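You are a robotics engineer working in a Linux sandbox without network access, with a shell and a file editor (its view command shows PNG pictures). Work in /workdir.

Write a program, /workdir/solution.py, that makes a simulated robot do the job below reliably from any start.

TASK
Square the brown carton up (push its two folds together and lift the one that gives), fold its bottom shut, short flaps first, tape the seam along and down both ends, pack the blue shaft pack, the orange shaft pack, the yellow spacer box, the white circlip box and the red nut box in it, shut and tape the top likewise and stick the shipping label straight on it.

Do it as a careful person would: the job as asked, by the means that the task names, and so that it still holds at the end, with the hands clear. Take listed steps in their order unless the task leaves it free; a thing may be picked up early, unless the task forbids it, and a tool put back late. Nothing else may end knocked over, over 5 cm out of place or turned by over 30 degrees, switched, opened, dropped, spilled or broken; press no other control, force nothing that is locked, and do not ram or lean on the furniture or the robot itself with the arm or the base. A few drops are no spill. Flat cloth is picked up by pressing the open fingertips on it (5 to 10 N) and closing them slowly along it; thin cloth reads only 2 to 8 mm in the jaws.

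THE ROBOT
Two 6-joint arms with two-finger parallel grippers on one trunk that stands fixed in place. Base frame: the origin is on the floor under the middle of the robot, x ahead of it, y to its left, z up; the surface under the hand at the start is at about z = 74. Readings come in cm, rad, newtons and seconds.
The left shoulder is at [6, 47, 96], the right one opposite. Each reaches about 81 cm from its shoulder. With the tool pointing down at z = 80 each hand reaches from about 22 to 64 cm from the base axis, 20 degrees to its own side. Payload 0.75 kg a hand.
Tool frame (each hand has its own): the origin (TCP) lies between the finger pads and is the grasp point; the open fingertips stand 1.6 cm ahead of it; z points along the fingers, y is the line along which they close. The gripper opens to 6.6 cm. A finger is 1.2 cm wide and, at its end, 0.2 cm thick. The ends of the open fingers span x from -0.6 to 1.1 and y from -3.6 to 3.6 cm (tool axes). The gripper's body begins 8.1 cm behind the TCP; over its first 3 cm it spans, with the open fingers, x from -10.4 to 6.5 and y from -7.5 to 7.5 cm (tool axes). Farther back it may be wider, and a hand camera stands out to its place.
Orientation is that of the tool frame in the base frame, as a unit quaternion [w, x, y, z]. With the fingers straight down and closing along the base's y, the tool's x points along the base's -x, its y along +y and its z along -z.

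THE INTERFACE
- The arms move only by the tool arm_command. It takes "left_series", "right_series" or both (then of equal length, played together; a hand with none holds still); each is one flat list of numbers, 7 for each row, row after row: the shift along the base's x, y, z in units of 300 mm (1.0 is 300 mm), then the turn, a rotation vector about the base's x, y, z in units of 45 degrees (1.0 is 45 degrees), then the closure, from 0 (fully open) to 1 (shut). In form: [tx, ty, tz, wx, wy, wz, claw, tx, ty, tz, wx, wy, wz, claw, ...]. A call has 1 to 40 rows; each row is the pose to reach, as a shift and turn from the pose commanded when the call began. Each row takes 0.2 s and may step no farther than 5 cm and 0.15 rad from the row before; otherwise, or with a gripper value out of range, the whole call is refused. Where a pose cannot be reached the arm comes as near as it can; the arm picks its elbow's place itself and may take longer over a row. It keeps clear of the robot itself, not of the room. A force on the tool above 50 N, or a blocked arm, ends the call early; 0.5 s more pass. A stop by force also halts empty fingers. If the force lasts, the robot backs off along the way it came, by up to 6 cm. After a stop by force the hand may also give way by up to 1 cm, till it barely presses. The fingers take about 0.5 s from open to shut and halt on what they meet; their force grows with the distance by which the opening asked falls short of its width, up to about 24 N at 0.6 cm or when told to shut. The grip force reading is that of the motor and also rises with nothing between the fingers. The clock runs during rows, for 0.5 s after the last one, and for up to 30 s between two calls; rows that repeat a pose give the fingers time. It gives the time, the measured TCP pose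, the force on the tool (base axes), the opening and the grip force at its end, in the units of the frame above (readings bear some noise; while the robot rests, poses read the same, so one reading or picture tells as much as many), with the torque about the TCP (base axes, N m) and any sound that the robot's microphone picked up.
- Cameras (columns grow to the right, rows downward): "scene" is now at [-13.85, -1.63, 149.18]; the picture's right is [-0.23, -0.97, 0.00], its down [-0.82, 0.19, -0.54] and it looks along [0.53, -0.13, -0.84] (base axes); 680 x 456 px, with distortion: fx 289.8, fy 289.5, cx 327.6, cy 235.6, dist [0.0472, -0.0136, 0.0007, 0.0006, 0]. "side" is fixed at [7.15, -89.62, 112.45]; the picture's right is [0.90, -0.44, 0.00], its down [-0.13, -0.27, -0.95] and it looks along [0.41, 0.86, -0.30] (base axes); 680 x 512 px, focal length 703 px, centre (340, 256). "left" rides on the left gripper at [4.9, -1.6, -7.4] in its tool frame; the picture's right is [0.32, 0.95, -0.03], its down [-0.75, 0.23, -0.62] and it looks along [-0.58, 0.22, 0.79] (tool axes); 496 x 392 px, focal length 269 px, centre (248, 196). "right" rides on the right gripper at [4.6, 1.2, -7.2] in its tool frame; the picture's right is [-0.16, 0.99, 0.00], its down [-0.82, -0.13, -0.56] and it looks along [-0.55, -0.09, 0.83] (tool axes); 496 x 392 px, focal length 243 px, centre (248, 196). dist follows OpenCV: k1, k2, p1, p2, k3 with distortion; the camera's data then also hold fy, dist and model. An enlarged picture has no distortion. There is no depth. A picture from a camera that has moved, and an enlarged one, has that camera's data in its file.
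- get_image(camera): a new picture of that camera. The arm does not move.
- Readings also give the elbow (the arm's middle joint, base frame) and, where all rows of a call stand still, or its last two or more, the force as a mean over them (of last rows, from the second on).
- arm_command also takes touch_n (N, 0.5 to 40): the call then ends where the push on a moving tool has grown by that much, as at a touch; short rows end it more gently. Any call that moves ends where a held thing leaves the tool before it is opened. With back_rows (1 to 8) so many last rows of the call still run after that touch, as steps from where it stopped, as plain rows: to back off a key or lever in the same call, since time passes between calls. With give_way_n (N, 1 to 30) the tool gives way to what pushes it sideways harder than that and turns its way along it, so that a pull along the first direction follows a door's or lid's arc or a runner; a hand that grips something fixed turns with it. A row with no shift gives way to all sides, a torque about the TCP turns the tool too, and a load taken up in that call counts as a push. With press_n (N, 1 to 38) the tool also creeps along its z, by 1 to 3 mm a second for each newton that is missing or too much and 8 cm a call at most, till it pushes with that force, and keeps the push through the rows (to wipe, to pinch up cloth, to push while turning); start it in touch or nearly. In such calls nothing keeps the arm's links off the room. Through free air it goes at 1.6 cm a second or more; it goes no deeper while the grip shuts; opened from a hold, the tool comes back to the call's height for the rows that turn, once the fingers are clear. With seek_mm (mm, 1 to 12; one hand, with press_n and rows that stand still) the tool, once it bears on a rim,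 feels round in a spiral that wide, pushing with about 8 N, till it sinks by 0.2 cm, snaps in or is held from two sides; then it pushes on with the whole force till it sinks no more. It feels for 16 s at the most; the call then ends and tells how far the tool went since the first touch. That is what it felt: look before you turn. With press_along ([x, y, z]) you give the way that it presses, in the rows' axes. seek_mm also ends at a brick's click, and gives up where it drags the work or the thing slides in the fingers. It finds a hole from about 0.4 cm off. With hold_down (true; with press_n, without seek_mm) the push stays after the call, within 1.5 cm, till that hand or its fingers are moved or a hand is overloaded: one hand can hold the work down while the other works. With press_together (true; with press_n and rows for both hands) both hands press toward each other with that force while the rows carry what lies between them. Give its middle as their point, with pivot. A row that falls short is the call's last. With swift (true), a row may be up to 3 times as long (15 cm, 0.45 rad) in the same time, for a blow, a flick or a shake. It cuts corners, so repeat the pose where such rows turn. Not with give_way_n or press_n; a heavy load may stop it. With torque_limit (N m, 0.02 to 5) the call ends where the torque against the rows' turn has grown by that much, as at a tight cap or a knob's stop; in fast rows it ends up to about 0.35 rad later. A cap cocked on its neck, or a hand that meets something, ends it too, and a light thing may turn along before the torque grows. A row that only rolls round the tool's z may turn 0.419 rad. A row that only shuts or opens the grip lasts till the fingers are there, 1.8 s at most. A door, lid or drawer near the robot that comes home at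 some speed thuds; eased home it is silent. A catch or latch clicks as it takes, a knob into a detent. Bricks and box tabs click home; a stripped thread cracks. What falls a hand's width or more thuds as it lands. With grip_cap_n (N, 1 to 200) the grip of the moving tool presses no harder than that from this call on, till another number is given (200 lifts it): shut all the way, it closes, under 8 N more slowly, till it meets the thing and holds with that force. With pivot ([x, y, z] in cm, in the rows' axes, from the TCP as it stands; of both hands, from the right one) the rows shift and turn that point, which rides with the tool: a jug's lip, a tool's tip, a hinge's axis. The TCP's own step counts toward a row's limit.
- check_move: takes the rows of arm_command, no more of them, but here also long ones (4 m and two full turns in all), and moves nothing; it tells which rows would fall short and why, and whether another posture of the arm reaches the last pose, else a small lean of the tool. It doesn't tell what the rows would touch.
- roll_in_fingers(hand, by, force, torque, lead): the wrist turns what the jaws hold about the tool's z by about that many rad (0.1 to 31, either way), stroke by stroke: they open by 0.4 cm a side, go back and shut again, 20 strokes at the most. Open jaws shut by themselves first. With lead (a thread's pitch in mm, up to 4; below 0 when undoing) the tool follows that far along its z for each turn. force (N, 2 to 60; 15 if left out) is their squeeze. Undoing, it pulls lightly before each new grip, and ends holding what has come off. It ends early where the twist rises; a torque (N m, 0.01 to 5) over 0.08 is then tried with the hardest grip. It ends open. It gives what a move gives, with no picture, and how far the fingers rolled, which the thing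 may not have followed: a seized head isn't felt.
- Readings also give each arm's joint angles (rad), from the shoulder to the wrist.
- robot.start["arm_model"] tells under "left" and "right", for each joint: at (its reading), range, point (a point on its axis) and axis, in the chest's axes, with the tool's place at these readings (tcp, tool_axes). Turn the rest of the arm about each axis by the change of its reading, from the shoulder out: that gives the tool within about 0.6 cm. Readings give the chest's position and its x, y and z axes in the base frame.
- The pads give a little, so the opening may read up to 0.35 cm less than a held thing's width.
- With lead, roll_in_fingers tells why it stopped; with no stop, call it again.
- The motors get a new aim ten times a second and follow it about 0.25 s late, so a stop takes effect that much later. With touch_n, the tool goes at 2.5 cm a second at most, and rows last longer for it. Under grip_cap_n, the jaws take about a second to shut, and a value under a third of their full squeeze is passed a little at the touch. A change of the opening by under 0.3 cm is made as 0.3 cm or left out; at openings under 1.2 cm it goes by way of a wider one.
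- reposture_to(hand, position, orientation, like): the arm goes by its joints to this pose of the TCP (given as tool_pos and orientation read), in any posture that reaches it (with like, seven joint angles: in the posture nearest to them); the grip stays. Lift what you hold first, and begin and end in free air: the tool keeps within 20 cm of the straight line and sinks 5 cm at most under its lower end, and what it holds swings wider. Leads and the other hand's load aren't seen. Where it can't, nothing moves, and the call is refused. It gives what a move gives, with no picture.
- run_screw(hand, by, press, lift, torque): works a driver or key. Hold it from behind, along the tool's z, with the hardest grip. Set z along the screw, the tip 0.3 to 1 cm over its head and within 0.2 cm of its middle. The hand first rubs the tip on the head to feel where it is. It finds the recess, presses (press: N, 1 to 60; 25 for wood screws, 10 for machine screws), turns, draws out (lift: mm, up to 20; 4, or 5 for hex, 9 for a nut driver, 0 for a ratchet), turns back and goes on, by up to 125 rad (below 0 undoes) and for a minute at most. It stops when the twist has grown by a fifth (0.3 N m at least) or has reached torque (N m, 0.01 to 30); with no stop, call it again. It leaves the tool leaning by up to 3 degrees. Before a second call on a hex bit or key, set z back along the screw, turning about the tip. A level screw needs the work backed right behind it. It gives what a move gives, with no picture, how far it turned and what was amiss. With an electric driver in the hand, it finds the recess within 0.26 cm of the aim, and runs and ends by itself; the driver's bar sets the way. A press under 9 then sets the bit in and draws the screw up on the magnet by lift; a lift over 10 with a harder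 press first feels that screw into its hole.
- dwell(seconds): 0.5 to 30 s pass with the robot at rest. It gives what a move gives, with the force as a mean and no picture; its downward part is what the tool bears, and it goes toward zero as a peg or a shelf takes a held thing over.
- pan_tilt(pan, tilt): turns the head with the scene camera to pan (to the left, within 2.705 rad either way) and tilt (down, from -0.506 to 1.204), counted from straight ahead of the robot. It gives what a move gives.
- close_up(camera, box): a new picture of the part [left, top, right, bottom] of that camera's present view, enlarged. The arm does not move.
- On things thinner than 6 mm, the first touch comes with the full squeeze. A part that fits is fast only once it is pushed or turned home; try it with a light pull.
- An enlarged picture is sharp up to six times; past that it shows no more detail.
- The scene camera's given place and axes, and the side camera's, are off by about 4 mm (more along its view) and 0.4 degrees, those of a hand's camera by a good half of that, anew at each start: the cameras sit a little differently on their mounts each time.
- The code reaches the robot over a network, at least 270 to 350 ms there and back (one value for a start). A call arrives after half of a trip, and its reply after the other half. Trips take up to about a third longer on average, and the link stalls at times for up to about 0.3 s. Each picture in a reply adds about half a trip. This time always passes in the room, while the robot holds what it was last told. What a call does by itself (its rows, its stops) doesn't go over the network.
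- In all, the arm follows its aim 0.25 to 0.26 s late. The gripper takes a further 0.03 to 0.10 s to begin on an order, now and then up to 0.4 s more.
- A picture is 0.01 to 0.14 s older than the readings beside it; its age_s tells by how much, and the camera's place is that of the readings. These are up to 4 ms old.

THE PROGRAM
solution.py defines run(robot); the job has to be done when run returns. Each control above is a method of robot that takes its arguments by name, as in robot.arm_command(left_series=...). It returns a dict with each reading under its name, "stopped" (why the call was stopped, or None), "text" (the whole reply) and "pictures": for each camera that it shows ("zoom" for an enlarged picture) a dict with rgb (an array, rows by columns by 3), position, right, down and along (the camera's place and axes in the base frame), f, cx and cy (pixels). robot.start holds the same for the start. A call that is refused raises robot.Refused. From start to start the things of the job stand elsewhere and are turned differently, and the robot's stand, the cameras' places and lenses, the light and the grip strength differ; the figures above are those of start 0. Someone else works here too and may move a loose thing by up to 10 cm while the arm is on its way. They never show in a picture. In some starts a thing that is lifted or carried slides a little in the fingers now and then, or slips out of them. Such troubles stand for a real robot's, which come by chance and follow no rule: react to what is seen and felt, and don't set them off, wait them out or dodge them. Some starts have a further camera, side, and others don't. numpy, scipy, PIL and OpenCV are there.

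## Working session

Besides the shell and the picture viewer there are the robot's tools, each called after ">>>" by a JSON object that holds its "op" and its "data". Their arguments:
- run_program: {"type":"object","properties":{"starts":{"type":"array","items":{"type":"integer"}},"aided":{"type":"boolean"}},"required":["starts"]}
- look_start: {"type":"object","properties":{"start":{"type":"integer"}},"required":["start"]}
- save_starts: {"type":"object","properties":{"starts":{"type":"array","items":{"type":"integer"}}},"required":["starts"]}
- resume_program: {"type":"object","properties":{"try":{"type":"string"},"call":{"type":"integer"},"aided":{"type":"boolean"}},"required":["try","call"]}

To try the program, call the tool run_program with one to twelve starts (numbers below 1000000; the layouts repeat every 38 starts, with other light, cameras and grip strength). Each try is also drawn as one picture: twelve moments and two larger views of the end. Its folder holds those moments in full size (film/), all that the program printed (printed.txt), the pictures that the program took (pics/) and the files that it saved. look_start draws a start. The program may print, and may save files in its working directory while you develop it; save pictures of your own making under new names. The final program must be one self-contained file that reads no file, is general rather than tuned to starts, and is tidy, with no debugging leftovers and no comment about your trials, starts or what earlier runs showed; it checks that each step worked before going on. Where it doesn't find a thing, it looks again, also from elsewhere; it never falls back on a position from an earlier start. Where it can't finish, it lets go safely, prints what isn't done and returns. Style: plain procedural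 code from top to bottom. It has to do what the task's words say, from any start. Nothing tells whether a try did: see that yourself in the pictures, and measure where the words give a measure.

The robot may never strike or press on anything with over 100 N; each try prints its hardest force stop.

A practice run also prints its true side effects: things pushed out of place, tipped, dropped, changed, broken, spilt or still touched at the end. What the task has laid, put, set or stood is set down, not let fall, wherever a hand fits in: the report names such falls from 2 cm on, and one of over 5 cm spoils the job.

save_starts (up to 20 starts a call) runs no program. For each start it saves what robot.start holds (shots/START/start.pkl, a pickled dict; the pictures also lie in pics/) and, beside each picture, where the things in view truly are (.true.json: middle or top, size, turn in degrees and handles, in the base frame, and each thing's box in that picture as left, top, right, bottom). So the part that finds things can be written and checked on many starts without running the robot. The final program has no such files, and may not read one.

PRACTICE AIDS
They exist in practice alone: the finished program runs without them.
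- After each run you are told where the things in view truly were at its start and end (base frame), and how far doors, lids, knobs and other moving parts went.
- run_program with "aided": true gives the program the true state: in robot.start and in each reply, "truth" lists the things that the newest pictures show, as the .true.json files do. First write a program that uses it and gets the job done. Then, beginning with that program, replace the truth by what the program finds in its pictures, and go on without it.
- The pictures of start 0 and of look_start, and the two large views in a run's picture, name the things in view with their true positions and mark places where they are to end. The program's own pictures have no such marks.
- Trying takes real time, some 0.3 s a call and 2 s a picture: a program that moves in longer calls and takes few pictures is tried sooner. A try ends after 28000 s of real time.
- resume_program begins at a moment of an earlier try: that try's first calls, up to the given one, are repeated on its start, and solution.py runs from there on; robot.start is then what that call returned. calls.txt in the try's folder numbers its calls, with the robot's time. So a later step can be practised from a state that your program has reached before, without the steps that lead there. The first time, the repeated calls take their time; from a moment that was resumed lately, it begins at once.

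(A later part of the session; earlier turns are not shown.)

```bash
cd /workdir && ls && wc -l prog/*.py && cat prog/a_core.py
```

```text
exp
pics
prog
prog_095
prog_096
prog_097
runs
shots
solution.py
src
st
start0
tools
v
   597 prog/a_core.py
    54 prog/b_look.py
   122 prog/c_outline.py
   195 prog/d_things.py
    96 prog/dev.py
   190 prog/e_calibrate.py
   224 prog/f_square.py
   100 prog/g_carry.py
   141 prog/h_shut.py
   132 prog/i_take.py
   198 prog/j_tape.py
    48 prog/k_flip.py
   330 prog/l_pack.py
   108 prog/m_label.py
    65 prog/n_run.py
  2600 total
"""Squares a carton up, shuts and tapes its bottom, packs it, shuts and tapes its top, and labels it.

Lengths are in cm, forces in newtons and angles in degrees, but joint angles in rad.
A hand's pose is (point between the fingertips, tool axes as columns, opening).
A carton's axes are u (along it, toward the right arm), w (across it, away from the robot) and Z.
"""
import contextlib
import functools
import heapq
import itertools
import re

import cv2
import numpy as np
from scipy.optimize import least_squares
from scipy.spatial import cKDTree
from scipy.spatial.transform import Rotation

X, Y, Z = np.eye(3)
FLAT = np.array([1.0, 1.0, 0.0])
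CUBE = np.array(list(itertools.product((-1.0, 1.0), repeat=3)))
HANDS = ("left", "right")
OTHER = {"left": "right", "right": "left"}
SIDE = {"left": 1.0, "right": -1.0}

link = {}     # the robot and its latest readings
arms = {}     # for each hand: where it was sent, how it is calibrated and what it holds
world = {}    # what has been found out about the workplace
things = {}   # where each thing was last seen, as a block: (middle, axes, half sizes)
solids = {}   # what the arms keep clear of: name -> list of blocks


class Trouble(Exception):
    """A step did not work out."""


# ------------------------------------------------------------------ geometry

def unit(v):
    return np.asarray(v, float) / np.linalg.norm(v, axis=-1, keepdims=True)


def length(v):
    return np.linalg.norm(v, axis=-1)


def cos_sin(angle):
    return np.cos(np.radians(angle)), np.sin(np.radians(angle))


def matrix_of(rotation_vector):
    return Rotation.from_rotvec(rotation_vector).as_matrix()


def vector_of(rotation_matrix):
    return Rotation.from_matrix(rotation_matrix).as_rotvec()


def turn(axis, angle):
    return matrix_of(unit(axis) * np.radians(angle))


def angle_between(a, b):
    """Angle in rad between two sets of axes."""
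    return np.arccos(np.clip(((a * b).sum((-1, -2)) - 1) / 2, -1, 1))


def heading(yaw):
    return np.array([*cos_sin(yaw), 0.0])


def yaw_of(direction):
    return np.degrees(np.arctan2(direction[1], direction[0]))


def corners_of(middle, axes, half):
    return middle + CUBE * half @ axes.T


def shift_between(block, other):
    """How far the corner of a block that moves most is from its place in the other."""
    return length(corners_of(*block) - corners_of(*other)).max()


def in_frame(frame, tip, fingers, opening):
    """A pose that is given in the own frame of a thing."""
    return frame[0] + frame[1] @ tip, frame[1] @ fingers, opening


def lean(toward, angle):
    """Straight down, swung toward a level direction."""
    c, s = cos_sin(angle)
    return s * unit(toward) - c * Z


def tool(z, x=None, y=None):
    """Tool axes with the fingers along z and with x or y as near as can be to the one given."""
    z = unit(z)
    x = unit(np.cross(y, z) if x is None else x - z * (z @ x))
    return np.column_stack([x, np.cross(z, x), z])


# ------------------------------------------------------------------ the arms' model

UPPER_ARM, FOREARM, ELBOW_KINK = 30.59, 30.0, 0.196
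TCP_TO_TIP = np.array([0.25, 0.0, 1.6])
WRIST_TO_TIP = TCP_TO_TIP + 19.97 * Z
FULL_OPENING = 6.6
JOINT_LOW = np.array([-3.054, -1.815, 0.58, -3.054, -1.832, -3.054])
JOINT_HIGH = np.array([3.054, 1.221, 3.0, 3.054, 2.199, 3.054])
JOINT_STIFFNESS = np.array([200.0, 250.0, 420.0, 110.0, 200.0, 20.0])
LOAD_FRICTION = np.array([0, 0.52, 0, 0, 0, 0])
AS_BUILT = np.zeros(11)   # a calibration: six joint offsets, the shoulder's shift and its tilt

# Balls (x, y, z from the fingertips, radius) that fill a finger and the rest of the hand.
FINGER_BALLS = np.array([[0, 0.2, -0.4, 0.45], [0, 0.6, -2.6, 1.0], [-0.2, 1.1, -5.2, 1.7], [-0.2, 1.2, -7.8, 2.2]])
HAND_BALLS = np.array([[x, y, -11.0, 1.35] for x in (-2.2, 1.8) for y in (-6.2, -4.1, -1.6, 1.6, 4.1, 6.2)] + [[-0.2, y, -11.0, 1.35] for y in (-6.2, 6.2)]
                      + [[4.6, -1.2, -9.6, 1.6], [4.6, 1.2, -9.6, 1.6], [-9.3, 0, -13.2, 3.0], [-4.5, 0, -15.5, 3.0],
                         [0, 0, -14.5, 3.3], [0, 0, -18.0, 3.3], [0, 0, -21.6, 3.5]])
FOREARM_BALLS = np.array([[0.22, 5.0], [0.45, 3.5], [0.65, 3.0], [0.82, 3.0], [1.0, 4.0]])   # share of the way to the elbow, radius


def shoulder(hand):
    return np.array([6.0, 47.0 * SIDE[hand], 96.0])


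def joint_turn(axis, angles):
    i, j = (axis + 1) % 3, (axis + 2) % 3
    m = np.zeros(np.shape(angles) + (3, 3))
    m[..., axis, axis] = 1
    m[..., i, i] = m[..., j, j] = np.cos(angles)
    m[..., j, i] = np.sin(angles)
    m[..., i, j] = -m[..., j, i]
    return m


def arm_points(hand, joints, calibration=None):
    """Fingertip point, tool axes, wrist and elbow for one posture or for rows of postures."""
    cal = arms[hand]["calibration"] if calibration is None else calibration
    q = np.moveaxis(joints + cal[:6], -1, 0)
    waist = matrix_of([cal[9], cal[10], 0]) @ joint_turn(2, -SIDE[hand] * q[0])
    elbow = shoulder(hand) + cal[6:9] + (waist @ joint_turn(1, q[1] + ELBOW_KINK))[..., 2] * UPPER_ARM
    forearm = waist @ joint_turn(1, q[1] + q[2])
    wrist = elbow + forearm[..., 2] * FOREARM
    axes = forearm @ joint_turn(2, -SIDE[hand] * q[3]) @ joint_turn(1, q[4]) @ joint_turn(2, -SIDE[hand] * q[5])
    return wrist + axes @ WRIST_TO_TIP, axes, wrist, elbow


def postures_for(hand, tips, axes):
    """Both wrist postures for each of n poses (n, 2, 6); too far a pose gives a straight elbow."""
    cal, sign = arms[hand]["calibration"], -SIDE[hand]
    base = matrix_of([cal[9], cal[10], 0])
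    out = (tips - axes @ WRIST_TO_TIP - shoulder(hand) - cal[6:9]) @ base
    reach = np.clip(length(out), 1.0, UPPER_ARM + FOREARM - 1e-6)
    azimuth, slope = np.arctan2(out[:, 1], out[:, 0]), np.arctan2(length(out[:, :2]), out[:, 2])
    upper = slope - np.arccos((UPPER_ARM ** 2 + reach ** 2 - FOREARM ** 2) / (2 * UPPER_ARM * reach)) - ELBOW_KINK
    fore = slope + np.arccos((FOREARM ** 2 + reach ** 2 - UPPER_ARM ** 2) / (2 * FOREARM * reach))
    m = np.swapaxes(base @ joint_turn(2, azimuth) @ joint_turn(1, fore), 1, 2) @ axes
    both = [[sign * azimuth, upper, fore - upper, sign * np.arctan2(flip * m[:, 1, 2], flip * m[:, 0, 2]),
             flip * np.arccos(np.clip(m[:, 2, 2], -1, 1)), sign * np.arctan2(flip * m[:, 2, 1], -flip * m[:, 2, 0])]
            for flip in (1, -1)]
    return (np.moveaxis(np.array(both), -1, 0) - cal[:6] + np.pi) % (2 * np.pi) - np.pi


def joint_margin(joints):
    return np.minimum(joints - JOINT_LOW, JOINT_HIGH - joints).min(-1)


def point_rates(hand, joints, offset):
    """A point that rides on the tool, and how far it goes per rad of each joint (n, 3, 6)."""
    tips, axes = arm_points(hand, joints[:, None] + 1e-5 * np.eye(7, 6))[:2]
    points = tips + axes @ offset
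    return points[:, 6], np.swapaxes(points[:, :6] - points[:, 6:], 1, 2) / 1e-5


def arm_balls(hand, joints, opening, loaded=True):
    """Middles (n, k, 3) and radii (k) of balls that fill the hand, what it holds and the forearm."""
    tips, axes, wrist, elbow = arm_points(hand, joints)
    balls = np.vstack([FINGER_BALLS, FINGER_BALLS * [1, -1, 1, 1], HAND_BALLS] + [arms[hand]["load"]] * loaded)
    spread = np.outer(np.r_[[0.5] * 4, [-0.5] * 4, np.zeros(len(balls) - 8)], Y)
    on_hand = tips[:, None] + (balls[:, :3] + np.reshape(opening, (-1, 1, 1)) * spread) @ np.swapaxes(axes, 1, 2)
    on_forearm = wrist[:, None] + FOREARM_BALLS[:, :1] * (elbow - wrist)[:, None]
    return np.concatenate([on_hand, on_forearm], 1), np.r_[balls[:, 3], FOREARM_BALLS[:, 1]]


def gap_to(points, blocks):
    """How far each point is from the nearest of the blocks; below zero inside."""
    if not blocks:
        return np.full(np.shape(points)[:-1], np.inf)
    middles, axes, halves = (np.array(part, float) for part in zip(*blocks))
    beyond = np.abs(np.swapaxes(axes, 1, 2) @ (np.reshape(points, (-1, 3)).T - middles[..., None])) - halves[..., None]
    return (np.sqrt((np.maximum(beyond, 0) ** 2).sum(1)) + np.minimum(beyond.max(1), 0)).min(0).reshape(np.shape(points)[:-1])


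def all_but(*names):
    return [block for name in solids if name not in names for block in solids[name]]


def strength_to_spare(hand, tips, axes, weight):
    """How many kg cm more the shoulder could raise."""
    tips = tips - shoulder(hand)
    wrist = tips - axes @ WRIST_TO_TIP
    elbow_out = length(wrist * FLAT) / 2 - wrist[..., 2] * np.sqrt(np.abs((UPPER_ARM / length(wrist)) ** 2 - 0.25))
    return arms[hand]["strength"] - 0.83 * elbow_out - length((0.89 * wrist + (0.36 + 0.136 * weight) * tips) * FLAT)


def clearance(hand, joints, opening, ignore=()):
    """For each posture, the least gap between the arm and the table, the robot and all solids."""
    points, radii = arm_balls(hand, joints, opening)
    x, y, z = np.moveaxis(points, -1, 0)
    platform = np.hypot(np.maximum(x - 18, 0), np.maximum(z - 83.5, 0))
    turrets = np.hypot(np.maximum(np.hypot(x - 6, np.abs(y) - 47) - 8.7, 0), np.maximum(z - 98, 0))
    gaps = [platform - 1.2, turrets - 1.2, gap_to(points, all_but(*ignore))]
    if "table" not in ignore:
        gaps.append(z - world["table"])
    if OTHER[hand] not in ignore:
        other = arms[OTHER[hand]]
        others, other_radii = arm_balls(OTHER[hand], other["joints"][None], other["opening"])
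        squares = (points ** 2).sum(-1)[..., None] + (others[0] ** 2).sum(-1) - 2 * points @ others[0].T
        gaps.append((np.sqrt(np.abs(squares)) - other_radii).min(-1))
    return (np.min(gaps, 0) - radii).min(-1)


def strength_along(hand, joints):
    """The least strength that the shoulder has to spare wherever it rises on a way. Its friction helps it to hold and to lower far more."""
    rising = joints[1:][np.diff(joints[:, 1]) < -0.002]
    return strength_to_spare(hand, *arm_points(hand, rising)[:2], arms[hand]["weight"]).min(initial=99)


# ------------------------------------------------------------------ talking to the robot

def ask(control, **arguments):
    try:
        reply = getattr(link["robot"], control)(**arguments)
    except link["robot"].Refused as refusal:
        note("REFUSED", control, str(refusal))  # dev
        raise Trouble(str(refusal)) from refusal
    dev_reply(control, reply)  # dev
    if "left_tool_pos" in reply:
        link["readings"] = {key: value for key, value in reply.items() if key.startswith(HANDS)}
    return reply


def reading(hand, name):
    return np.array(link["readings"][f"{hand}_{name}"], float)


def joints_now(hand):
    return np.delete(reading(hand, "joint angles"), 2)


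def pose_now(hand):
    return arm_points(hand, joints_now(hand))[:2]


def pose_sent(hand):
    return (*arm_points(hand, arms[hand]["joints"])[:2], arms[hand]["opening"])


def as_command(hand, joints):
    """The TCP pose that the robot has to be told in order to aim its motors at these joint angles."""
    tips, axes = arm_points(hand, joints, AS_BUILT)[:2]
    return tips - axes @ TCP_TO_TIP, axes


def joint_lag(hand, joints, way):
    """How far weight and friction leave each joint from its aim, by the way (-1 to 1) that it last turned."""
    levers = -point_rates(hand, np.atleast_2d(joints), -15 * Z)[1][:, 2].reshape(joints.shape)
    falling = [3.5, 4.2, 11.6, 5.7, 6.4, 3.3] + levers * [0, 0.86, 0.12, 1.3, 0.6, 0]
    rising = [-3.9, -9.3, -7.7, -4.4, -4.6, -4.3] + levers * [0, 0.27, 0.13, 1.2, 0.5, 0]
    return (falling * (1 - way) + rising * (1 + way)) / 2000


def restate_command(hand):
    """Makes the commanded pose known exactly, as it is not after a stop, and tells whether that worked."""
    arm = arms[hand]
    aim = arm["joints"] - joint_lag(hand, arm["joints"], arm["way"])
    point, axes = as_command(hand, aim)
    try:
        reply = ask("reposture_to", hand=hand, position=point.tolist(), like=np.insert(aim, 2, 0).tolist(),
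                    orientation=np.roll(Rotation.from_matrix(axes).as_quat(), 1).tolist())
    except Trouble:
        return False
    arm.update(aim=aim, exact=True)
    if reply["stopped"]:
        for each in HANDS:
            take_stock(each)
    return arm["exact"]


def take_stock(hand):
    """After a stop both arms are told to stay where they are."""
    joints, way = joints_now(hand), np.zeros(6)
    arms[hand].update(joints=joints, way=way, push=np.zeros(3), exact=False, aim=joints - joint_lag(hand, joints, way))


def between(rows, places):
    """Rows read off at fractional row numbers."""
    low = np.minimum(places.astype(int), len(rows) - 2)
    share = (places - low).reshape((-1,) + (1,) * (rows.ndim - 1))
    return rows[low] * (1 - share) + rows[low + 1] * share


def split_steps(sizes):
    """Fractional row numbers that cut each step into as many parts as its size asks for."""
    return np.concatenate([[0.0]] + [k + np.arange(1, n + 1) / n for k, n in enumerate(sizes.astype(int) + 1)])


def keep_point_straight(hand, joints, places):
    """In-between postures whose first three joints keep the hand's working point on its straight line."""
    offset = arms[hand]["working point"]
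    wanted = between(point_rates(hand, joints, offset)[0], places)
    joints = between(joints, places)
    for _ in range(5):
        points, rates = point_rates(hand, joints, offset)
        rates_t = np.swapaxes(rates[..., :3], 1, 2)
        joints[:, :3] += np.linalg.solve(rates_t @ rates[..., :3] + np.eye(3), rates_t @ (wanted - points)[..., None])[..., 0]
    return joints


def motor_rows(hand, joints, openings, push):
    """Rows of: motor aims, joints, ways of turning, push and opening."""
    arm = arms[hand]
    ways = [arm["way"]]
    for change in np.diff(joints, axis=0):
        ways.append(np.clip(ways[-1] + change / 0.003, -1, 1))
    pushes = np.linspace(arm["push"], arm["push"] if push is None else push, len(joints))
    torques = arm["weight"] * point_rates(hand, joints, arm["weight point"])[1][:, 2] * (1 - LOAD_FRICTION * ways)
    torques += np.einsum("ni,nij->nj", pushes, point_rates(hand, joints, arm["working point"])[1])
    bend = torques / 100 / JOINT_STIFFNESS
    return np.column_stack([joints - joint_lag(hand, joints, np.array(ways)) + bend, joints, ways, pushes, openings])


def as_series(hand, rows):
    """Motor rows as the robot wants them: shifts and turns from the present command, and closures."""
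    (point, start), (points, axes) = as_command(hand, arms[hand]["aim"]), as_command(hand, rows[:, :6])
    return np.column_stack([(points - point) / 30, vector_of(axes @ start.T) / (np.pi / 4), np.clip(1 - rows[:, 21] / FULL_OPENING, 0, 1)])


def follow(paths, push=None, **options):
    """Takes the arms along {hand: (rows of joints, openings)}, which begin where they stand.

    push is {hand: force}: what the hand is to exert by the end, and from then on.
    """
    places = split_steps(np.max([np.abs(np.diff(joints, axis=0)).max(1) for joints, _ in paths.values()], 0) / 0.13)
    rows = {hand: motor_rows(hand, keep_point_straight(hand, joints, places), between(openings, places), (push or {}).get(hand))
            for hand, (joints, openings) in paths.items()}
    sizes = []
    for hand in paths:
        rows[hand][0, :6] = arms[hand]["aim"]
        points, axes = as_command(hand, rows[hand][:, :6])
        sizes += [length(np.diff(points, axis=0)) / 4.6, angle_between(axes[1:], axes[:-1]) / 0.14]
    places = split_steps(np.max(sizes, 0))[1:]
    rows = {hand: between(rows[hand], places) for hand in paths}
    done = 0
    while done < len(places):
        tables = {hand: as_series(hand, rows[hand][done:done + 40]) for hand in paths}
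        within_half_turn = np.all([length(table[:, 3:6]) < 3.7 for table in tables.values()], 0)
        count = int(np.append(within_half_turn, False).argmin())
        reply = ask("arm_command", **{f"{hand}_series": tables[hand][:count].ravel().tolist() for hand in paths}, **options)
        stop = reply["stopped"] or " ".join(re.findall(r"\w+ hand out of reach.*", reply["text"]))
        nearest = sum(np.abs(rows[hand][done:done + count, 6:12] - joints_now(hand)).sum(1) for hand in paths).argmin()
        count = min([count] + [max(int(row), nearest + 1) for row in re.findall(r"in row (\d+)", stop)])
        done += count
        for hand in paths:
            row = rows[hand][done - 1]
            arms[hand].update(aim=row[:6], joints=row[6:12], way=row[12:18], push=row[18:21], opening=row[21])
            dev_moved(hand, row, stop, options)  # dev
        if stop:
            return go_on_after(stop, {hand: rows[hand][done - 1:] for hand in paths}, options)


def go_on_after(stop, rows, options):
    """Takes up the remaining rows after a harmless stop: a wrist hangs in its stretched posture, or a flap has left the fingers.

    After any other, only a hand that had no part in it takes up its push again.
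    """
    named, sent = [hand for hand in HANDS if f"{hand} hand" in stop], {hand: dict(arms[hand]) for hand in HANDS}
    if "out of reach" in stop:
        failed = reset = [hand for hand in named if abs(joints_now(hand)[4]) > 0.15 or not restate_command(hand)]
    else:
        failed, reset = [hand for hand in named if "left the tool" not in stop or arms[hand]["holds"]], HANDS
    for hand in reset:
        take_stock(hand)
    if resumed := [hand for hand in reset if not failed or hand not in (*rows, *failed)]:
        follow({hand: (np.array([arms[hand]["joints"], sent[hand]["joints"]]), np.full(2, sent[hand]["opening"])) for hand in resumed},
               {hand: sent[hand]["push"] for hand in resumed})
    if failed:
        raise Trouble(stop)
    if paths := {hand: (rest[:, 6:12], rest[:, 21]) for hand, rest in rows.items() if len(rest) > 1}:
        follow(paths, {hand: rest[-1, 18:21] for hand, rest in rows.items()}, **options)


# ------------------------------------------------------------------ moving

def waypoints(routes, step=2.0, swing=7.0):
    """Cuts {hand: poses} into equally many short steps: {hand: (points, axes, openings)}."""
    counts = [max(max(length(poses[k + 1][0] - poses[k][0]) / step, np.degrees(angle_between(poses[k + 1][1], poses[k][1])) / swing)
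                  for poses in routes.values()) for k in range(len(next(iter(routes.values()))) - 1)]
    places = split_steps(np.array(counts) * 0.999)
    low = np.minimum(places.astype(int), len(counts) - 1)
    cut = {}
    for hand, poses in routes.items():
        points, axes, openings = (np.array(part, float) for part in zip(*poses))
        turns = vector_of(axes[1:] @ np.swapaxes(axes[:-1], 1, 2))
        cut[hand] = (between(points, places), matrix_of(turns[low] * (places - low)[:, None]) @ axes[low], between(openings, places))
    return cut


def joint_path(hand, points, axes, start=None, slack=6.0):
    """The smoothest rows of joints through the waypoints, or None.

    The wrist may change over to its other posture where that turns the tool off its course by less than slack.
    """
    options = postures_for(hand, points, axes)
    margins = joint_margin(options)
    unfit = np.where(margins < 0.015, np.inf, np.maximum(0.15 - margins, 0))
    if np.isinf(unfit[1:].min(1)).any():
        return None
    before, after = options[:-1, :, None], options[1:, None]
    halfway = arm_points(hand, (before + after) / 2)[1]
    off = np.degrees(angle_between(halfway, axes[:-1, None, None]) + angle_between(halfway, axes[1:, None, None])
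                     - angle_between(axes[:-1], axes[1:])[:, None, None]) / 2
    steps = np.where(off > slack, np.inf, np.abs(after - before).sum(-1) + 0.2 * off)
    if start is None:
        total = unfit[0] + 0.2 * np.abs(options[0] - arms[hand]["joints"]).sum(-1)
    else:
        total = np.where(np.arange(2) == np.abs(options[0] - start).sum(-1).argmin(), 0.0, np.inf)
    came_from = []
    for k in range(len(steps)):
        sums = total[:, None] + steps[k]
        came_from.append(sums.argmin(0))
        total = sums.min(0) + unfit[k + 1]
    if np.isinf(total.min()):
        return None
    choices = [total.argmin()]
    for origin in came_from[::-1]:
        choices.append(origin[choices[-1]])
    joints = options[np.arange(len(options)), choices[::-1]]
    if start is not None:
        joints[0] = start
    return joints


def room_along(hand, poses, ignore=(), slack=6.0):
    """The least gap that the arm would have, to things or to its joints' ends, on straight lines through the poses; -99 if it cannot follow them."""
    points, axes, openings = waypoints({hand: poses + poses[-1:]}, 3.0, 10.0)[hand]
    joints = joint_path(hand, points, axes, slack=slack)
    return -99.0 if joints is None else np.minimum(clearance(hand, joints, openings, ignore), 12 * joint_margin(joints) - 0.5).min()


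def most_room(hand, options, route, ignore=(), enough=1.5):
    """The first of the options whose route(*option) leaves the arm enough room, or else the one that leaves most: (room, option)."""
    rooms = []
    for option in options:
        rooms.append((room_along(hand, route(*option), ignore), option))
        if rooms[-1][0] >= enough:
            break
    return max(rooms, key=lambda pair: pair[0])


def roomiest(hand, options, route, ignore=()):
    room, option = most_room(hand, options, route, ignore)
    note("roomiest", hand, room, option)  # dev
    if room < -1:
        raise Trouble(f"the {hand} hand has no room")
    return option


def path_from_here(hand, points, axes, slack):
    """Rows of joints through waypoints that begin at the hand. Where the arm does not quite reach, the tool leans by a few degrees."""
    across = unit(np.cross(points - shoulder(hand), Z))
    leant = np.array([matrix_of(np.radians(angle) * across) @ axes for angle in sorted(np.arange(-8, 8.1, 0.5), key=abs)])
    fit = [joint_margin(postures_for(hand, points, each)).max(1) > 0.02 for each in leant]
    for leeway in (slack, 2.5 * slack):
        joints = joint_path(hand, points, leant[np.argmax(fit, 0), np.arange(len(points))], arms[hand]["joints"], leeway)
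        if joints is not None:
            if leeway > slack or np.argmax(fit, 0)[1:].any(): note("EASED", hand, leeway, np.argmax(fit, 0).max() / 4)  # dev
            return joints
    dev_unreachable(hand, (points, axes))  # dev
    raise Trouble(f"the {hand} arm does not reach")


def move(step=2.0, swing=7.0, hold=0, slack=6.0, push=None, options=None, **goals):
    """Straight moves of one hand or both through lists of poses, step cm and swing degrees to a row at most."""
    routes = {hand: [pose_sent(hand)] + poses for hand, poses in goals.items()}
    longest = max(map(len, routes.values())) + hold
    cut = waypoints({hand: poses + poses[-1:] * (longest - len(poses)) for hand, poses in routes.items()}, step, swing)
    paths = {hand: (path_from_here(hand, points, axes, slack), openings) for hand, (points, axes, openings) in cut.items()}
    follow(paths, push, **(options or {}))


def shifted(hand, shift, opening=None):
    """The pose that a hand was sent to, shifted."""
    point, axes, present = pose_sent(hand)
    return point + shift, axes, present if opening is None else opening


def withdraw(hand, far):
    """Moves a hand up and out, by the way that leaves it most room."""
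    back = -pose_sent(hand)[1][:, 2]
    ways = [unit(way) for way in (back + Z, Z, back + 0.2 * Z, Z + 0.5 * X, Z + unit(shoulder(hand) - pose_sent(hand)[0]))]
    way = max(ways, key=lambda way: sum(min(room_along(hand, [shifted(hand, gone * way)]), gone / 2) for gone in np.linspace(1, far, 4)))
    move(step=1, **{hand: [shifted(hand, far * way)]})


def set_jaws(opening, hands, squeeze=200):
    rows = 5 if squeeze < 24 else 3
    move(hold=rows, options={"grip_cap_n": squeeze}, **{hand: [shifted(hand, 0, opening)] for hand in hands})


def exert(**pushes):
    """Lets hands that touch something push on it with these forces."""
    move(hold=4, push=pushes, **{hand: [pose_sent(hand)] for hand in pushes})


def joint_line(corners, step):
    corners = np.array(corners)
    return between(corners, split_steps(np.abs(np.diff(corners, axis=0) * [1.5, 1.5, 1.2, 1, 1, 1]).max(1) / step))


def raised(hand, joints, up, back):
    """A posture with the wrist higher and nearer to the shoulder, and the hand turned much as before."""
    tip, axes, wrist, _ = arm_points(hand, joints)
    options = postures_for(hand, (tip + up * Z - back * unit((wrist - shoulder(hand)) * FLAT))[None], axes[None])[0]
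    return np.clip(options[np.abs(options - joints).sum(1).argmin()], JOINT_LOW + 0.05, JOINT_HIGH - 0.05)


def travel_to_posture(hand, goal, opening):
    """Goes through free air to a posture, by way of one or two higher ones where something is in between."""
    arm = arms[hand]
    start, widest = arm["joints"], max(opening, arm["opening"])
    if np.allclose(start, goal, atol=1e-3) and opening == arm["opening"]:
        return
    ends = clearance(hand, np.array([start, goal]), widest)
    if not arm["exact"] and ends[0] > 2.5:
        restate_command(hand)
    chance = np.random.default_rng(0)
    candidates = [[start, goal]]
    for size in np.linspace(6, 30, 150):
        first, second = (raised(hand, end, *chance.uniform([0, -0.3], 1) * size) for end in (start, goal))
        middle = raised(hand, start + (goal - start) * chance.uniform(0, 1, 6), *chance.uniform([0, -0.5], 1) * size)
        candidates += [[start, middle, goal], [start, first, second, goal], [start, first, middle, second, goal]]
    candidates.sort(key=lambda corners: np.abs(np.diff(corners, axis=0)).max(1).sum())

    def keeps_clear(joints):
        gone = np.r_[0, np.cumsum(np.abs(np.diff(joints, axis=0)).max(1))]
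        near_ends = np.minimum(ends[0] + 4 * gone, ends[1] + 4 * (gone[-1] - gone))
        return (clearance(hand, joints, widest) >= np.minimum(wanted, near_ends - dip)).all()

    for wanted, dip, strength in ((2.4, 0.2, 0), (1.2, 0.2, -3), (0.6, 0.9, -5.4)):
        for corners in candidates:
            joints = joint_line(corners, 0.12)
            if keeps_clear(joints) and keeps_clear(joint_line(corners, 0.025)) and (not arm["weight"] or strength_along(hand, joints) > strength):
                gaps, strides = clearance(hand, joints, widest), length(np.diff(arm_points(hand, joints)[0], axis=0))
                joints = between(joints, split_steps(strides / np.maximum(np.minimum(gaps[:-1], gaps[1:]) / 2, 1.5)))
                openings = np.interp(np.arange(len(joints)), [0, min(4, len(joints) - 1)], [arm["opening"], opening])
                follow({hand: (joints, openings)})
                if not arm["exact"] or np.abs(joints_now(hand) - goal).max() > (0.5 if arm["weight"] else 0.07):
                    restate_command(hand)
                return
    note("no way", hand, start, goal, ends)  # dev
    raise Trouble(f"the {hand} arm finds no free way")


def travel(hand, poses, slack=6.0):
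    """Goes through free air to the first pose, in a posture from which the others can be followed."""
    points, axes, _ = waypoints({hand: poses + poses[-1:]}, 3.0, 10.0)[hand]
    joints = joint_path(hand, points, axes, slack=slack)
    if joints is None:
        dev_unreachable(hand, (points, axes))  # dev
        raise Trouble(f"the {hand} arm does not reach")
    travel_to_posture(hand, joints[0], poses[0][2])


def park(hand):
    """Takes an arm out of the scene camera's view of the table."""
    travel_to_posture(hand, np.array([-0.25, -0.5, 1.75, 0.0, 1.3, 0.0]), arms[hand]["opening"])


def let_go_of_load(hand):
    arms[hand].update({"holds": None, "load": np.zeros((0, 4)), "working point": np.zeros(3), "weight point": np.zeros(3), "weight": 0.0})


def wake_up(robot):
    for table in (link, arms, world, things, solids):
        table.clear()
    link.update(robot=robot, readings={key: value for key, value in robot.start.items() if key.startswith(HANDS)})
    world.update({"table": 74.0, "table felt": False, "camera": np.zeros(6), "casts": {}, "packed": {}, "corner angle": 2.0,
                  "upper flaps": OPEN, "lower flaps": OPEN})
    for hand in HANDS:
        arms[hand] = {"calibration": AS_BUILT, "opening": FULL_OPENING, "strength": 126.0}
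        let_go_of_load(hand)
        take_stock(hand)
        restate_command(hand)
    for hand in HANDS:
        park(hand)
```

```bash
cd /workdir && cat prog/l_pack.py
```

```text
# ------------------------------------------------------------------ packing

FLOOR = BOARD / 2 - HINGE_HEIGHTS[1]
# Where things go in the carton, as u, w and the height that they rest on: the packs side by side, the boxes in a row on them.
PACK_SLOTS = [(0, across, FLOOR) for across in (2.5, -2.5)]
BOX_SLOTS = [(way, 0, FLOOR + 2.8) for way in (8.8, -8.2, 0.3)]
BOX_CORNER = np.array([28.0, 32.0])   # boxes that are in the way go as near to here as they can
# Ways to take a pack or box, the easiest first: from which end, and how far the hand leans along it and across it.
MOVING_GRIPS = sorted(itertools.product((0, 180), range(-32, 57, 8), (0, 7, -7, 13, -13, 20, -20, 26, -26)),
                      key=lambda grip: abs(grip[1]) + 3 * abs(grip[2]))
LIFTING_GRIPS = [grip for grip in MOVING_GRIPS if grip[1] <= 32 and abs(grip[2]) <= 13]
DRAWING_GRIPS = sorted(itertools.product((0, 180), range(-12, 49, 12), (0, 9, -9, 18, -18, 25, -25, 31, -31, 34, -34)),
                       key=lambda grip: abs(grip[1] - 13) + 3 * abs(grip[2]))


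def splay_flaps():
    """Bends the upper flaps outward to give a hand room between them."""
    see_standing()
    bend_flaps_outward(X, -Y)
    for hand in HANDS:
        park(hand)
    see_standing(SPREAD, OPEN)
    if max(world["upper flaps"][::2]) > -4:
        raise Trouble("the flaps do not stay apart")


@functools.cache
def leaning_fingers(end, slant, sideways):
    return turn(Z, end) @ turn(X, sideways) @ tool(lean(X, slant), x=-X)


def around(block, end, slant, sideways, back=0.0, offset=0.0, play=1.8):
    """A pose with a finger on each side of a pack or box. The hand leans by slant along it and by sideways across it."""
    half = block[2]
    opening = min(2 * half[1] + play, FULL_OPENING)
    fingers = leaning_fingers(end, slant, sideways)
    lowest = 0.55 + (opening / 2 - 0.6) * abs(cos_sin(sideways)[1]) + 0.6 * abs(cos_sin(slant)[1])
    depth = 0.4 + min(half[2] - lowest, 0.8)
    return in_frame(block, [offset, 0, 0.4] - (depth / fingers[2, 2] + back) * fingers[:, 2], fingers, opening)


def route_around(block, grip, offset=0.0):
    return [around(block, *grip, back, offset, play) for back, play in ((10, 1.8), (3.5, 1.8), (0, 1.8), (0, 0.8))]


def likely_grips(hand, name, block, grips, offset, weight, margin=0.08):
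    """Those of the grips that a hand has the reach, the strength and the room for."""
    fingers = block[1] @ np.array([leaning_fingers(*grip) for grip in grips])
    tips = block[0] + offset * block[1][:, 0] + 0.4 * Z - fingers[:, :, 2] / fingers[:, 2:, 2] / 2
    joints = postures_for(hand, tips, fingers)
    fit = (joint_margin(joints).max(1) > margin) & (strength_to_spare(hand, tips, fingers, weight) > 0.3)
    if fit.any():
        fit[fit] = clearance(hand, joints[fit, 0], 2 * block[2][1] + 1, (name, "table", *HANDS)) > 0
    return list(itertools.compress(grips, fit))


def room_to_grip(hand, name, block, grip):
    """How much room a hand has to take a pack or box that lies like this block."""
    return room_along(hand, route_around(block, grip) + [around((block[0] + 5 * Z, *block[1:]), *grip)], (name, "table", *HANDS))


def route_into(hand, name, slot, slant, pitch, carried_at, opening):
    """Poses that lower a thing, whose middle is at carried_at in the tool's axes, into a slot. The hand leans to the carton's middle."""
    inward, half = SIDE[hand] * X, things[name][2]
    fingers = turn(X, 4.6 * slot[1]) @ tool(lean(inward, slant), x=-inward)
    return [on_carton(slot + (half[2] + 0.3 + 0.1 * abs(slot[1]) + up) * Z - fingers @ carried_at, fingers, opening)
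            for up in (15 - slot[2] + half[0] * abs(cos_sin(pitch)[1]), 2, 0)]


def packing_plan(name, block, slots, reserve=0.0):
    """The best hand, grip, slot and slant in the carton for a thing that lies like this block, or None."""
    @functools.cache
    def room_at_table(hand, grip):
        return room_to_grip(hand, name, block, grip)

    @functools.cache
    def room_in_carton(hand, slot, slant, pitch):
        return room_along(hand, route_into(hand, name, slot, slant, pitch, -0.8 * Z, 2 * block[2][1] + 1), ("table", *HANDS))

    def awkwardness(hand, grip, slot, slant):
        roll = 4.6 * slot[1] * SIDE[hand] - grip[2]
        return abs(grip[1]) + 3 * abs(grip[2]) + abs(roll) + 5 * abs(slant - grip[1]) + 40 * slots.index(slot) * (name in BOXES)

    plans = sorted(((hand, grip, slot, grip[1] + pitch) for hand in HANDS
                    for grip in likely_grips(hand, name, block, LIFTING_GRIPS, 0, WEIGHTS[name] + 0.4 * reserve)
                    for slot in slots for pitch in (0, 4, -8, 8, -16)), key=lambda plan: awkwardness(*plan))
    for least, least_inside in ((1.0, 0.3), (0.2 + 0.7 * reserve, 0.35 * reserve - 0.1), (0.2 + 0.7 * reserve, 1.45 * reserve - 1.2)):
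        for hand, grip, slot, slant in plans:
            if room_at_table(hand, grip) > least and room_in_carton(hand, slot, slant, slant - grip[1]) > least_inside:
                return hand, grip, slot, slant
    return None


def drawn(block, offset, swing, pull, lift=0.0):
    """Where a pack that is held at an offset from its middle lies, when it is swung round its other end, pulled and lifted."""
    (middle, axes, half), end = block, np.sign(offset)
    turned = axes @ turn(Z, swing) @ turn(Y, -end * np.degrees(lift / (2 * half[0])))
    return middle + end * ((half[0] + pull) * turned[:, 0] - half[0] * axes[:, 0]), turned, half


def stages_of(name, draws):
    """How a pack lies before and after each stroke (swing, pull) of the draws (hand, offset, strokes)."""
    stages = [things[name]]
    for _, offset, strokes in draws:
        for stroke in strokes:
            stages.append(drawn(stages[-1], offset, *stroke))
    return stages


def drawing_route(name, draw, grip):
    """Poses that take a pack near one end, draw it over the table and leave it. Out of leaning fingers it rolls a little away."""
    offset, stages, tilt = draw[1], stages_of(name, [draw]), leaning_fingers(*grip)[1, 2]
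    middle, axes, half = stages[-1]
    before_rolling = (middle - 3.5 * tilt * abs(tilt) * axes[:, 1], axes, half)
    return (route_around(stages[0], grip, offset) + [around(drawn(block, offset, 0, 0, 1.3), *grip, 0, offset, 0.8) for block in stages]
            + [around(before_rolling, *grip, back, offset, 0.8) for back in (0, 0.3, 6)])


def trips(before, after, offset):
    """Whether the end of a pack that lies on the table would be pushed against the mat's edge."""
    gaps = [gap_to(middle - np.sign(offset) * half[0] * axes[:, 0], [world["mat"]]) for middle, axes, half in (before, after)]
    return gaps[0] > -2 and gaps[1] < min(gaps[0], 2)


def upright(grips, most):
    """Those of the grips that lean across the thing by no more than this."""
    return [grip for grip in grips if abs(grip[2]) <= most]


def drawing_plan(name, slots, careful=True):
    """Searches for draws that bring a pack to where it can be lifted. Gives them and the grip for the first, or None.

    A careful plan leaves its later draws a reserve, as a pack does not end just where it is drawn to.
    """
    first_gap, first_grips, queue, seen = gap_to_others(name, things[name]) - 0.4, {}, [], set()

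    def offer(effort, block, grips, draws):
        way_to_go = min(length((block[0] - shoulder(hand)) * FLAT) for hand in HANDS)
        if grips:
            heapq.heappush(queue, (effort + way_to_go, draws, effort, block, grips))

    def offer_new_draws(effort, block, draws):
        for hand, share in itertools.product(HANDS, (0.88, -0.88, 0.6, -0.6) if name in PACKS else (0.6, -0.6)):
            offer(effort + 18 - 12 * abs(share), block, upright(DRAWING_GRIPS, 25 if draws and careful else 90), draws + [(hand, share * block[2][0], ())])

    @functools.cache
    def best_grip(draw):
        return most_room(draw[0], first_grips[draw], lambda *grip: drawing_route(name, draw, grip), (name, "table", *HANDS), 0.3)

    offer_new_draws(0, things[name], [])
    while queue and len(seen) < 12000:
        _, draws, effort, block, grips = heapq.heappop(queue)
        hand, offset, strokes = draws[-1]
        state = (hand, offset, not strokes, *np.round(block[0] / 2), round(yaw_of(block[1][:, 0]) / 8))
        if state in seen or gap_to_others(name, block) < min(1.6 if draws[1:] and careful else 0.8, first_gap):
            continue
        if draws[1:] and best_grip(draws[0])[0] < -0.4:
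            continue
        seen.add(state)
        grips = likely_grips(hand, name, block, grips, offset, 0, 0.14 if draws[1:] and careful else 0.04)
        if not grips:
            continue
        first_grips.setdefault(draws[0], grips)
        for swing, pull in ((8, 0), (-8, 0), (0, 3), (0, -3)):
            after = drawn(block, offset, swing, pull)
            if pull >= 0 or not trips(block, after, offset):
                offer(effort + 1 + 2 * (pull < 0), after, upright(grips, 90 if pull >= 0 else 18 if careful else 25),
                      draws[:-1] + [(hand, offset, (*strokes, (swing, pull)))])
        if strokes:
            offer_new_draws(effort + abs(grips[0][2]) / 6, block, draws)
            if packing_plan(name, block, slots, 1.0) and best_grip(draws[0])[0] > -0.4:
                note("search", len(seen), len(draws))  # dev
                return draws, best_grip(draws[0])[1]
    note("search", len(seen), "failed")  # dev
    return drawing_plan(name, slots, False) if careful else None


def cleared_drawing_plan(name, slots):
    """Moves the boxes off the way that a thing is best drawn along, and gives the plan for drawing it."""
    boxes = {box: solids.pop(box) for box in BOXES if box in solids}
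    plan = drawing_plan(name, slots)
    solids.update(boxes)
    for margin in (3, 9) if plan else ():
        clear_boxes([(middle, axes, half + margin) for middle, axes, half in stages_of(name, plan[0])], 1)
        if among_boxes := drawing_plan(name, slots):
            return among_boxes
    raise Trouble(f"the {name} is out of reach")


def draw_nearer(name, slots):
    """A pack is too heavy to lift at arm's length, so it is first drawn nearer by one end."""
    draws, grip = cleared_drawing_plan(name, slots)
    hand = draws[0][0]
    note("draw", name, hand, draws[0][1], "".join({8: "L", -8: "R", 3: "p", -3: "X"}[sum(s)] for s in draws[0][2]), grip)  # dev
    park(OTHER[hand])
    travel(hand, drawing_route(name, draws[0], grip))
    check_unmoved(hand, name)
    route = drawing_route(name, draws[0], grip)
    move(step=0.9, hold=1, **{hand: route[1:4]})
    set_jaws(0, [hand], SQUEEZES[name])
    show("end grip", [hand])  # dev
    move(step=0.4, hold=1, push={hand: WEIGHTS[name] / 2 * Z}, **{hand: [(*route[4][:2], 0)]})
    move(step=0.8, swing=3, **{hand: [(*pose[:2], 0) for pose in route[5:-3]]})
    show("drawn", [hand])  # dev
    move(step=0.4, push={hand: 0 * Z}, **{hand: [(*route[-3][:2], 0)]})
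    move(hold=3, **{hand: [(*route[-2][:2], 5.5)]})
    move(**{hand: [(*route[-1][:2], 5.5)]})
    note_place(name, stages_of(name, draws[:1])[-1])
    note("expected", things[name][0], yaw_of(things[name][1][:, 0]))  # dev
    if not confirmed(name, look(hand)):
        park(hand)
        find(name)


def moving_plan(name, suits):
    """The hand, grip and block with which a box gets to a free spot that suits(block), near to the left arm, or None."""
    def with_fingers(block):
        return (*block[:2], block[2] + 1.6 * Y)

    middle, _, half = things[name]
    others = [with_fingers(things[box]) for box in BOXES if box != name and box in solids]
    spots = np.array(sorted(itertools.product(range(22, 60), range(-10, 51), [middle[2]]), key=lambda spot: length(spot[:2] - BOX_CORNER)))
    spots = spots[(gap_to(spots, [world["table top"]]) < -3.2) & (gap_to(spots, all_but(name)) > 4.5)]
    for least, hand in itertools.product((0.5, -1), HANDS):
        grips = {(*grip[:2], 0): grip for grip in MOVING_GRIPS[::-1] if room_to_grip(hand, name, things[name], grip) > least}
        for spot, yaw in itertools.product(spots if grips else (), (90, -90, 60, -120, 120, -60, 0, 180)):
            goal = (spot, turn(Z, yaw), half)
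            if gap_to(outline_of(goal), others).min() > 1 and gap_to_others(name, with_fingers(goal)) > 1 and suits(goal):
                for squared in likely_grips(hand, name, goal, [grip for grip in MOVING_GRIPS if grip in grips], 0, 0):
                    if room_to_grip(hand, name, goal, squared) > 0.7:
                        return hand, grips[squared], goal
    return None


def move_aside(name, hand, grip, goal):
    note("aside", name, hand, grip, things[name][0], goal[0], yaw_of(goal[1][:, 0]))  # dev
    take(hand, name, lambda: route_around(things[name], grip))
    put_down(hand, goal)
    park(hand)


def well_placed(name, zones, margin, block):
    """Whether a box would be out of the zones, and could be taken while the carton stands open at the packing place."""
    if gap_to(outline_of(block), zones).min() < margin:
        return False
    x, y, yaw = world["packing place"]
    with carton_imagined(carton_blocks([x, y, world["table"] + CARTON_HALF[2]], turn(Z, yaw), SPREAD, SHUT)):
        return any(room_to_grip("left", name, block, grip) > 0.8 for grip in likely_grips("left", name, block, MOVING_GRIPS, 0, 0))


def clear_boxes(zones, rounds):
    """Moves the boxes out of the zones. From the second round on, all are moved closer together to make room."""
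    boxes = sorted((name for name in BOXES if name in solids), key=lambda name: length(find(name)[0][:2] - BOX_CORNER))
    for k, name in enumerate(boxes * rounds):
        misplaced = [box for box in boxes if not well_placed(box, zones, 0, things[box])]
        if name in misplaced or (misplaced and k >= len(boxes)):
            plan = moving_plan(name, functools.partial(well_placed, name, zones, 0.7))
            if plan and (name in misplaced or length(plan[2][0] - things[name][0]) > 1.2):
                move_aside(name, *plan)


def make_room():
    """Moves the boxes away from where the carton is going to be handled."""
    middle, axes, half = find(CARTON)
    needed = [(middle - 24 * axes[:, 0], axes, np.array([4.0, 3.0, 9.0])), (middle - 22 * axes[:, 0], axes, np.array([3.5, 13.5, 9.0])),
              (*standing_frame(*world["packing place"]), CARTON_HALF + [2, 2, 20])]
    clear_boxes(needed, 3)
    if any(gap_to(outline_of(things[name]), needed).min() < -1 for name in BOXES):
        raise Trouble("a box is in the carton's way")


def slipped_in(name, slots):
    """Looks whether a thing that has left the fingers over the carton lies in it. If so, it is noted as packed."""
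    (middle, axes, half), carton = things[name], things[CARTON]
    if gap_to(middle, [carton]) > 0:
        return False
    slot = min(slots, key=lambda slot: length(carton[0] + carton[1] @ slot - middle))
    start = middle * FLAT + (carton[0][2] + slot[2] + half[2]) * Z
    for hand in HANDS:
        if view := peek(hand, start):
            _, agreement, seen = best_fit(view, name.split()[0], hidden_part(view), lambda n: as_parts([(start + n[:3], axes @ turn(Z, n[3]), half)]),
                                          [[0, 0, 0, yaw] for yaw in (0, 15, -15)], [1.5, 1.5, 0.3, 10], 0.4)
            dev_view("slipped", view); note("slipped in", name, agreement, seen)  # dev
            park(hand)
            if agreement > 0.55 and seen > 0.3:
                world["packed"][name] = slot
                del solids[name]
                return True
    return False


def pack(name):
    """Puts a pack or box into one of the free slots."""
    slots = [slot for slot in (PACK_SLOTS if name in PACKS else BOX_SLOTS) if slot not in world["packed"].values()]
    see_standing()
    if slipped_in(name, slots):
        return
    find(name)
    for _ in range(9):
        plan = packing_plan(name, things[name], slots)
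        if plan:
            break
        if name in BOXES and (detour := moving_plan(name, lambda block: packing_plan(name, block, slots))):
            move_aside(name, *detour)
        else:
            draw_nearer(name, slots)
    if not plan:
        raise Trouble(f"no hand can bring the {name} to the carton")
    hand, grip, slot, slant = plan
    note("plan", name, plan)  # dev
    park(OTHER[hand])
    take(hand, name, lambda: route_around(things[name], grip))

    def route():
        return route_into(hand, name, slot, slant, slant - grip[1], arms[hand]["weight point"], 0)

    travel(hand, route())
    see_in_hand(hand)
    see_standing()
    above, nearly, down = route()
    move(step=1, hold=1, **{hand: [above, nearly]})
    move(step=0.4, hold=1, **{hand: [down]})
    show("down", [hand]); dev_inside(hand)  # dev
    if pose_now(hand)[0][2] > down[0][2] + 1.4 or not gripped(hand, name):
        raise Trouble(f"the {name} does not get down into the carton")
    release(hand, min(2 * things[name][2][1] + 1.2, FULL_OPENING))
    world["packed"][name] = slot
    move(step=1.2, **{hand: [shifted(hand, above[0] - down[0])]})
    dev_inside(hand)  # dev
    park(hand)
```

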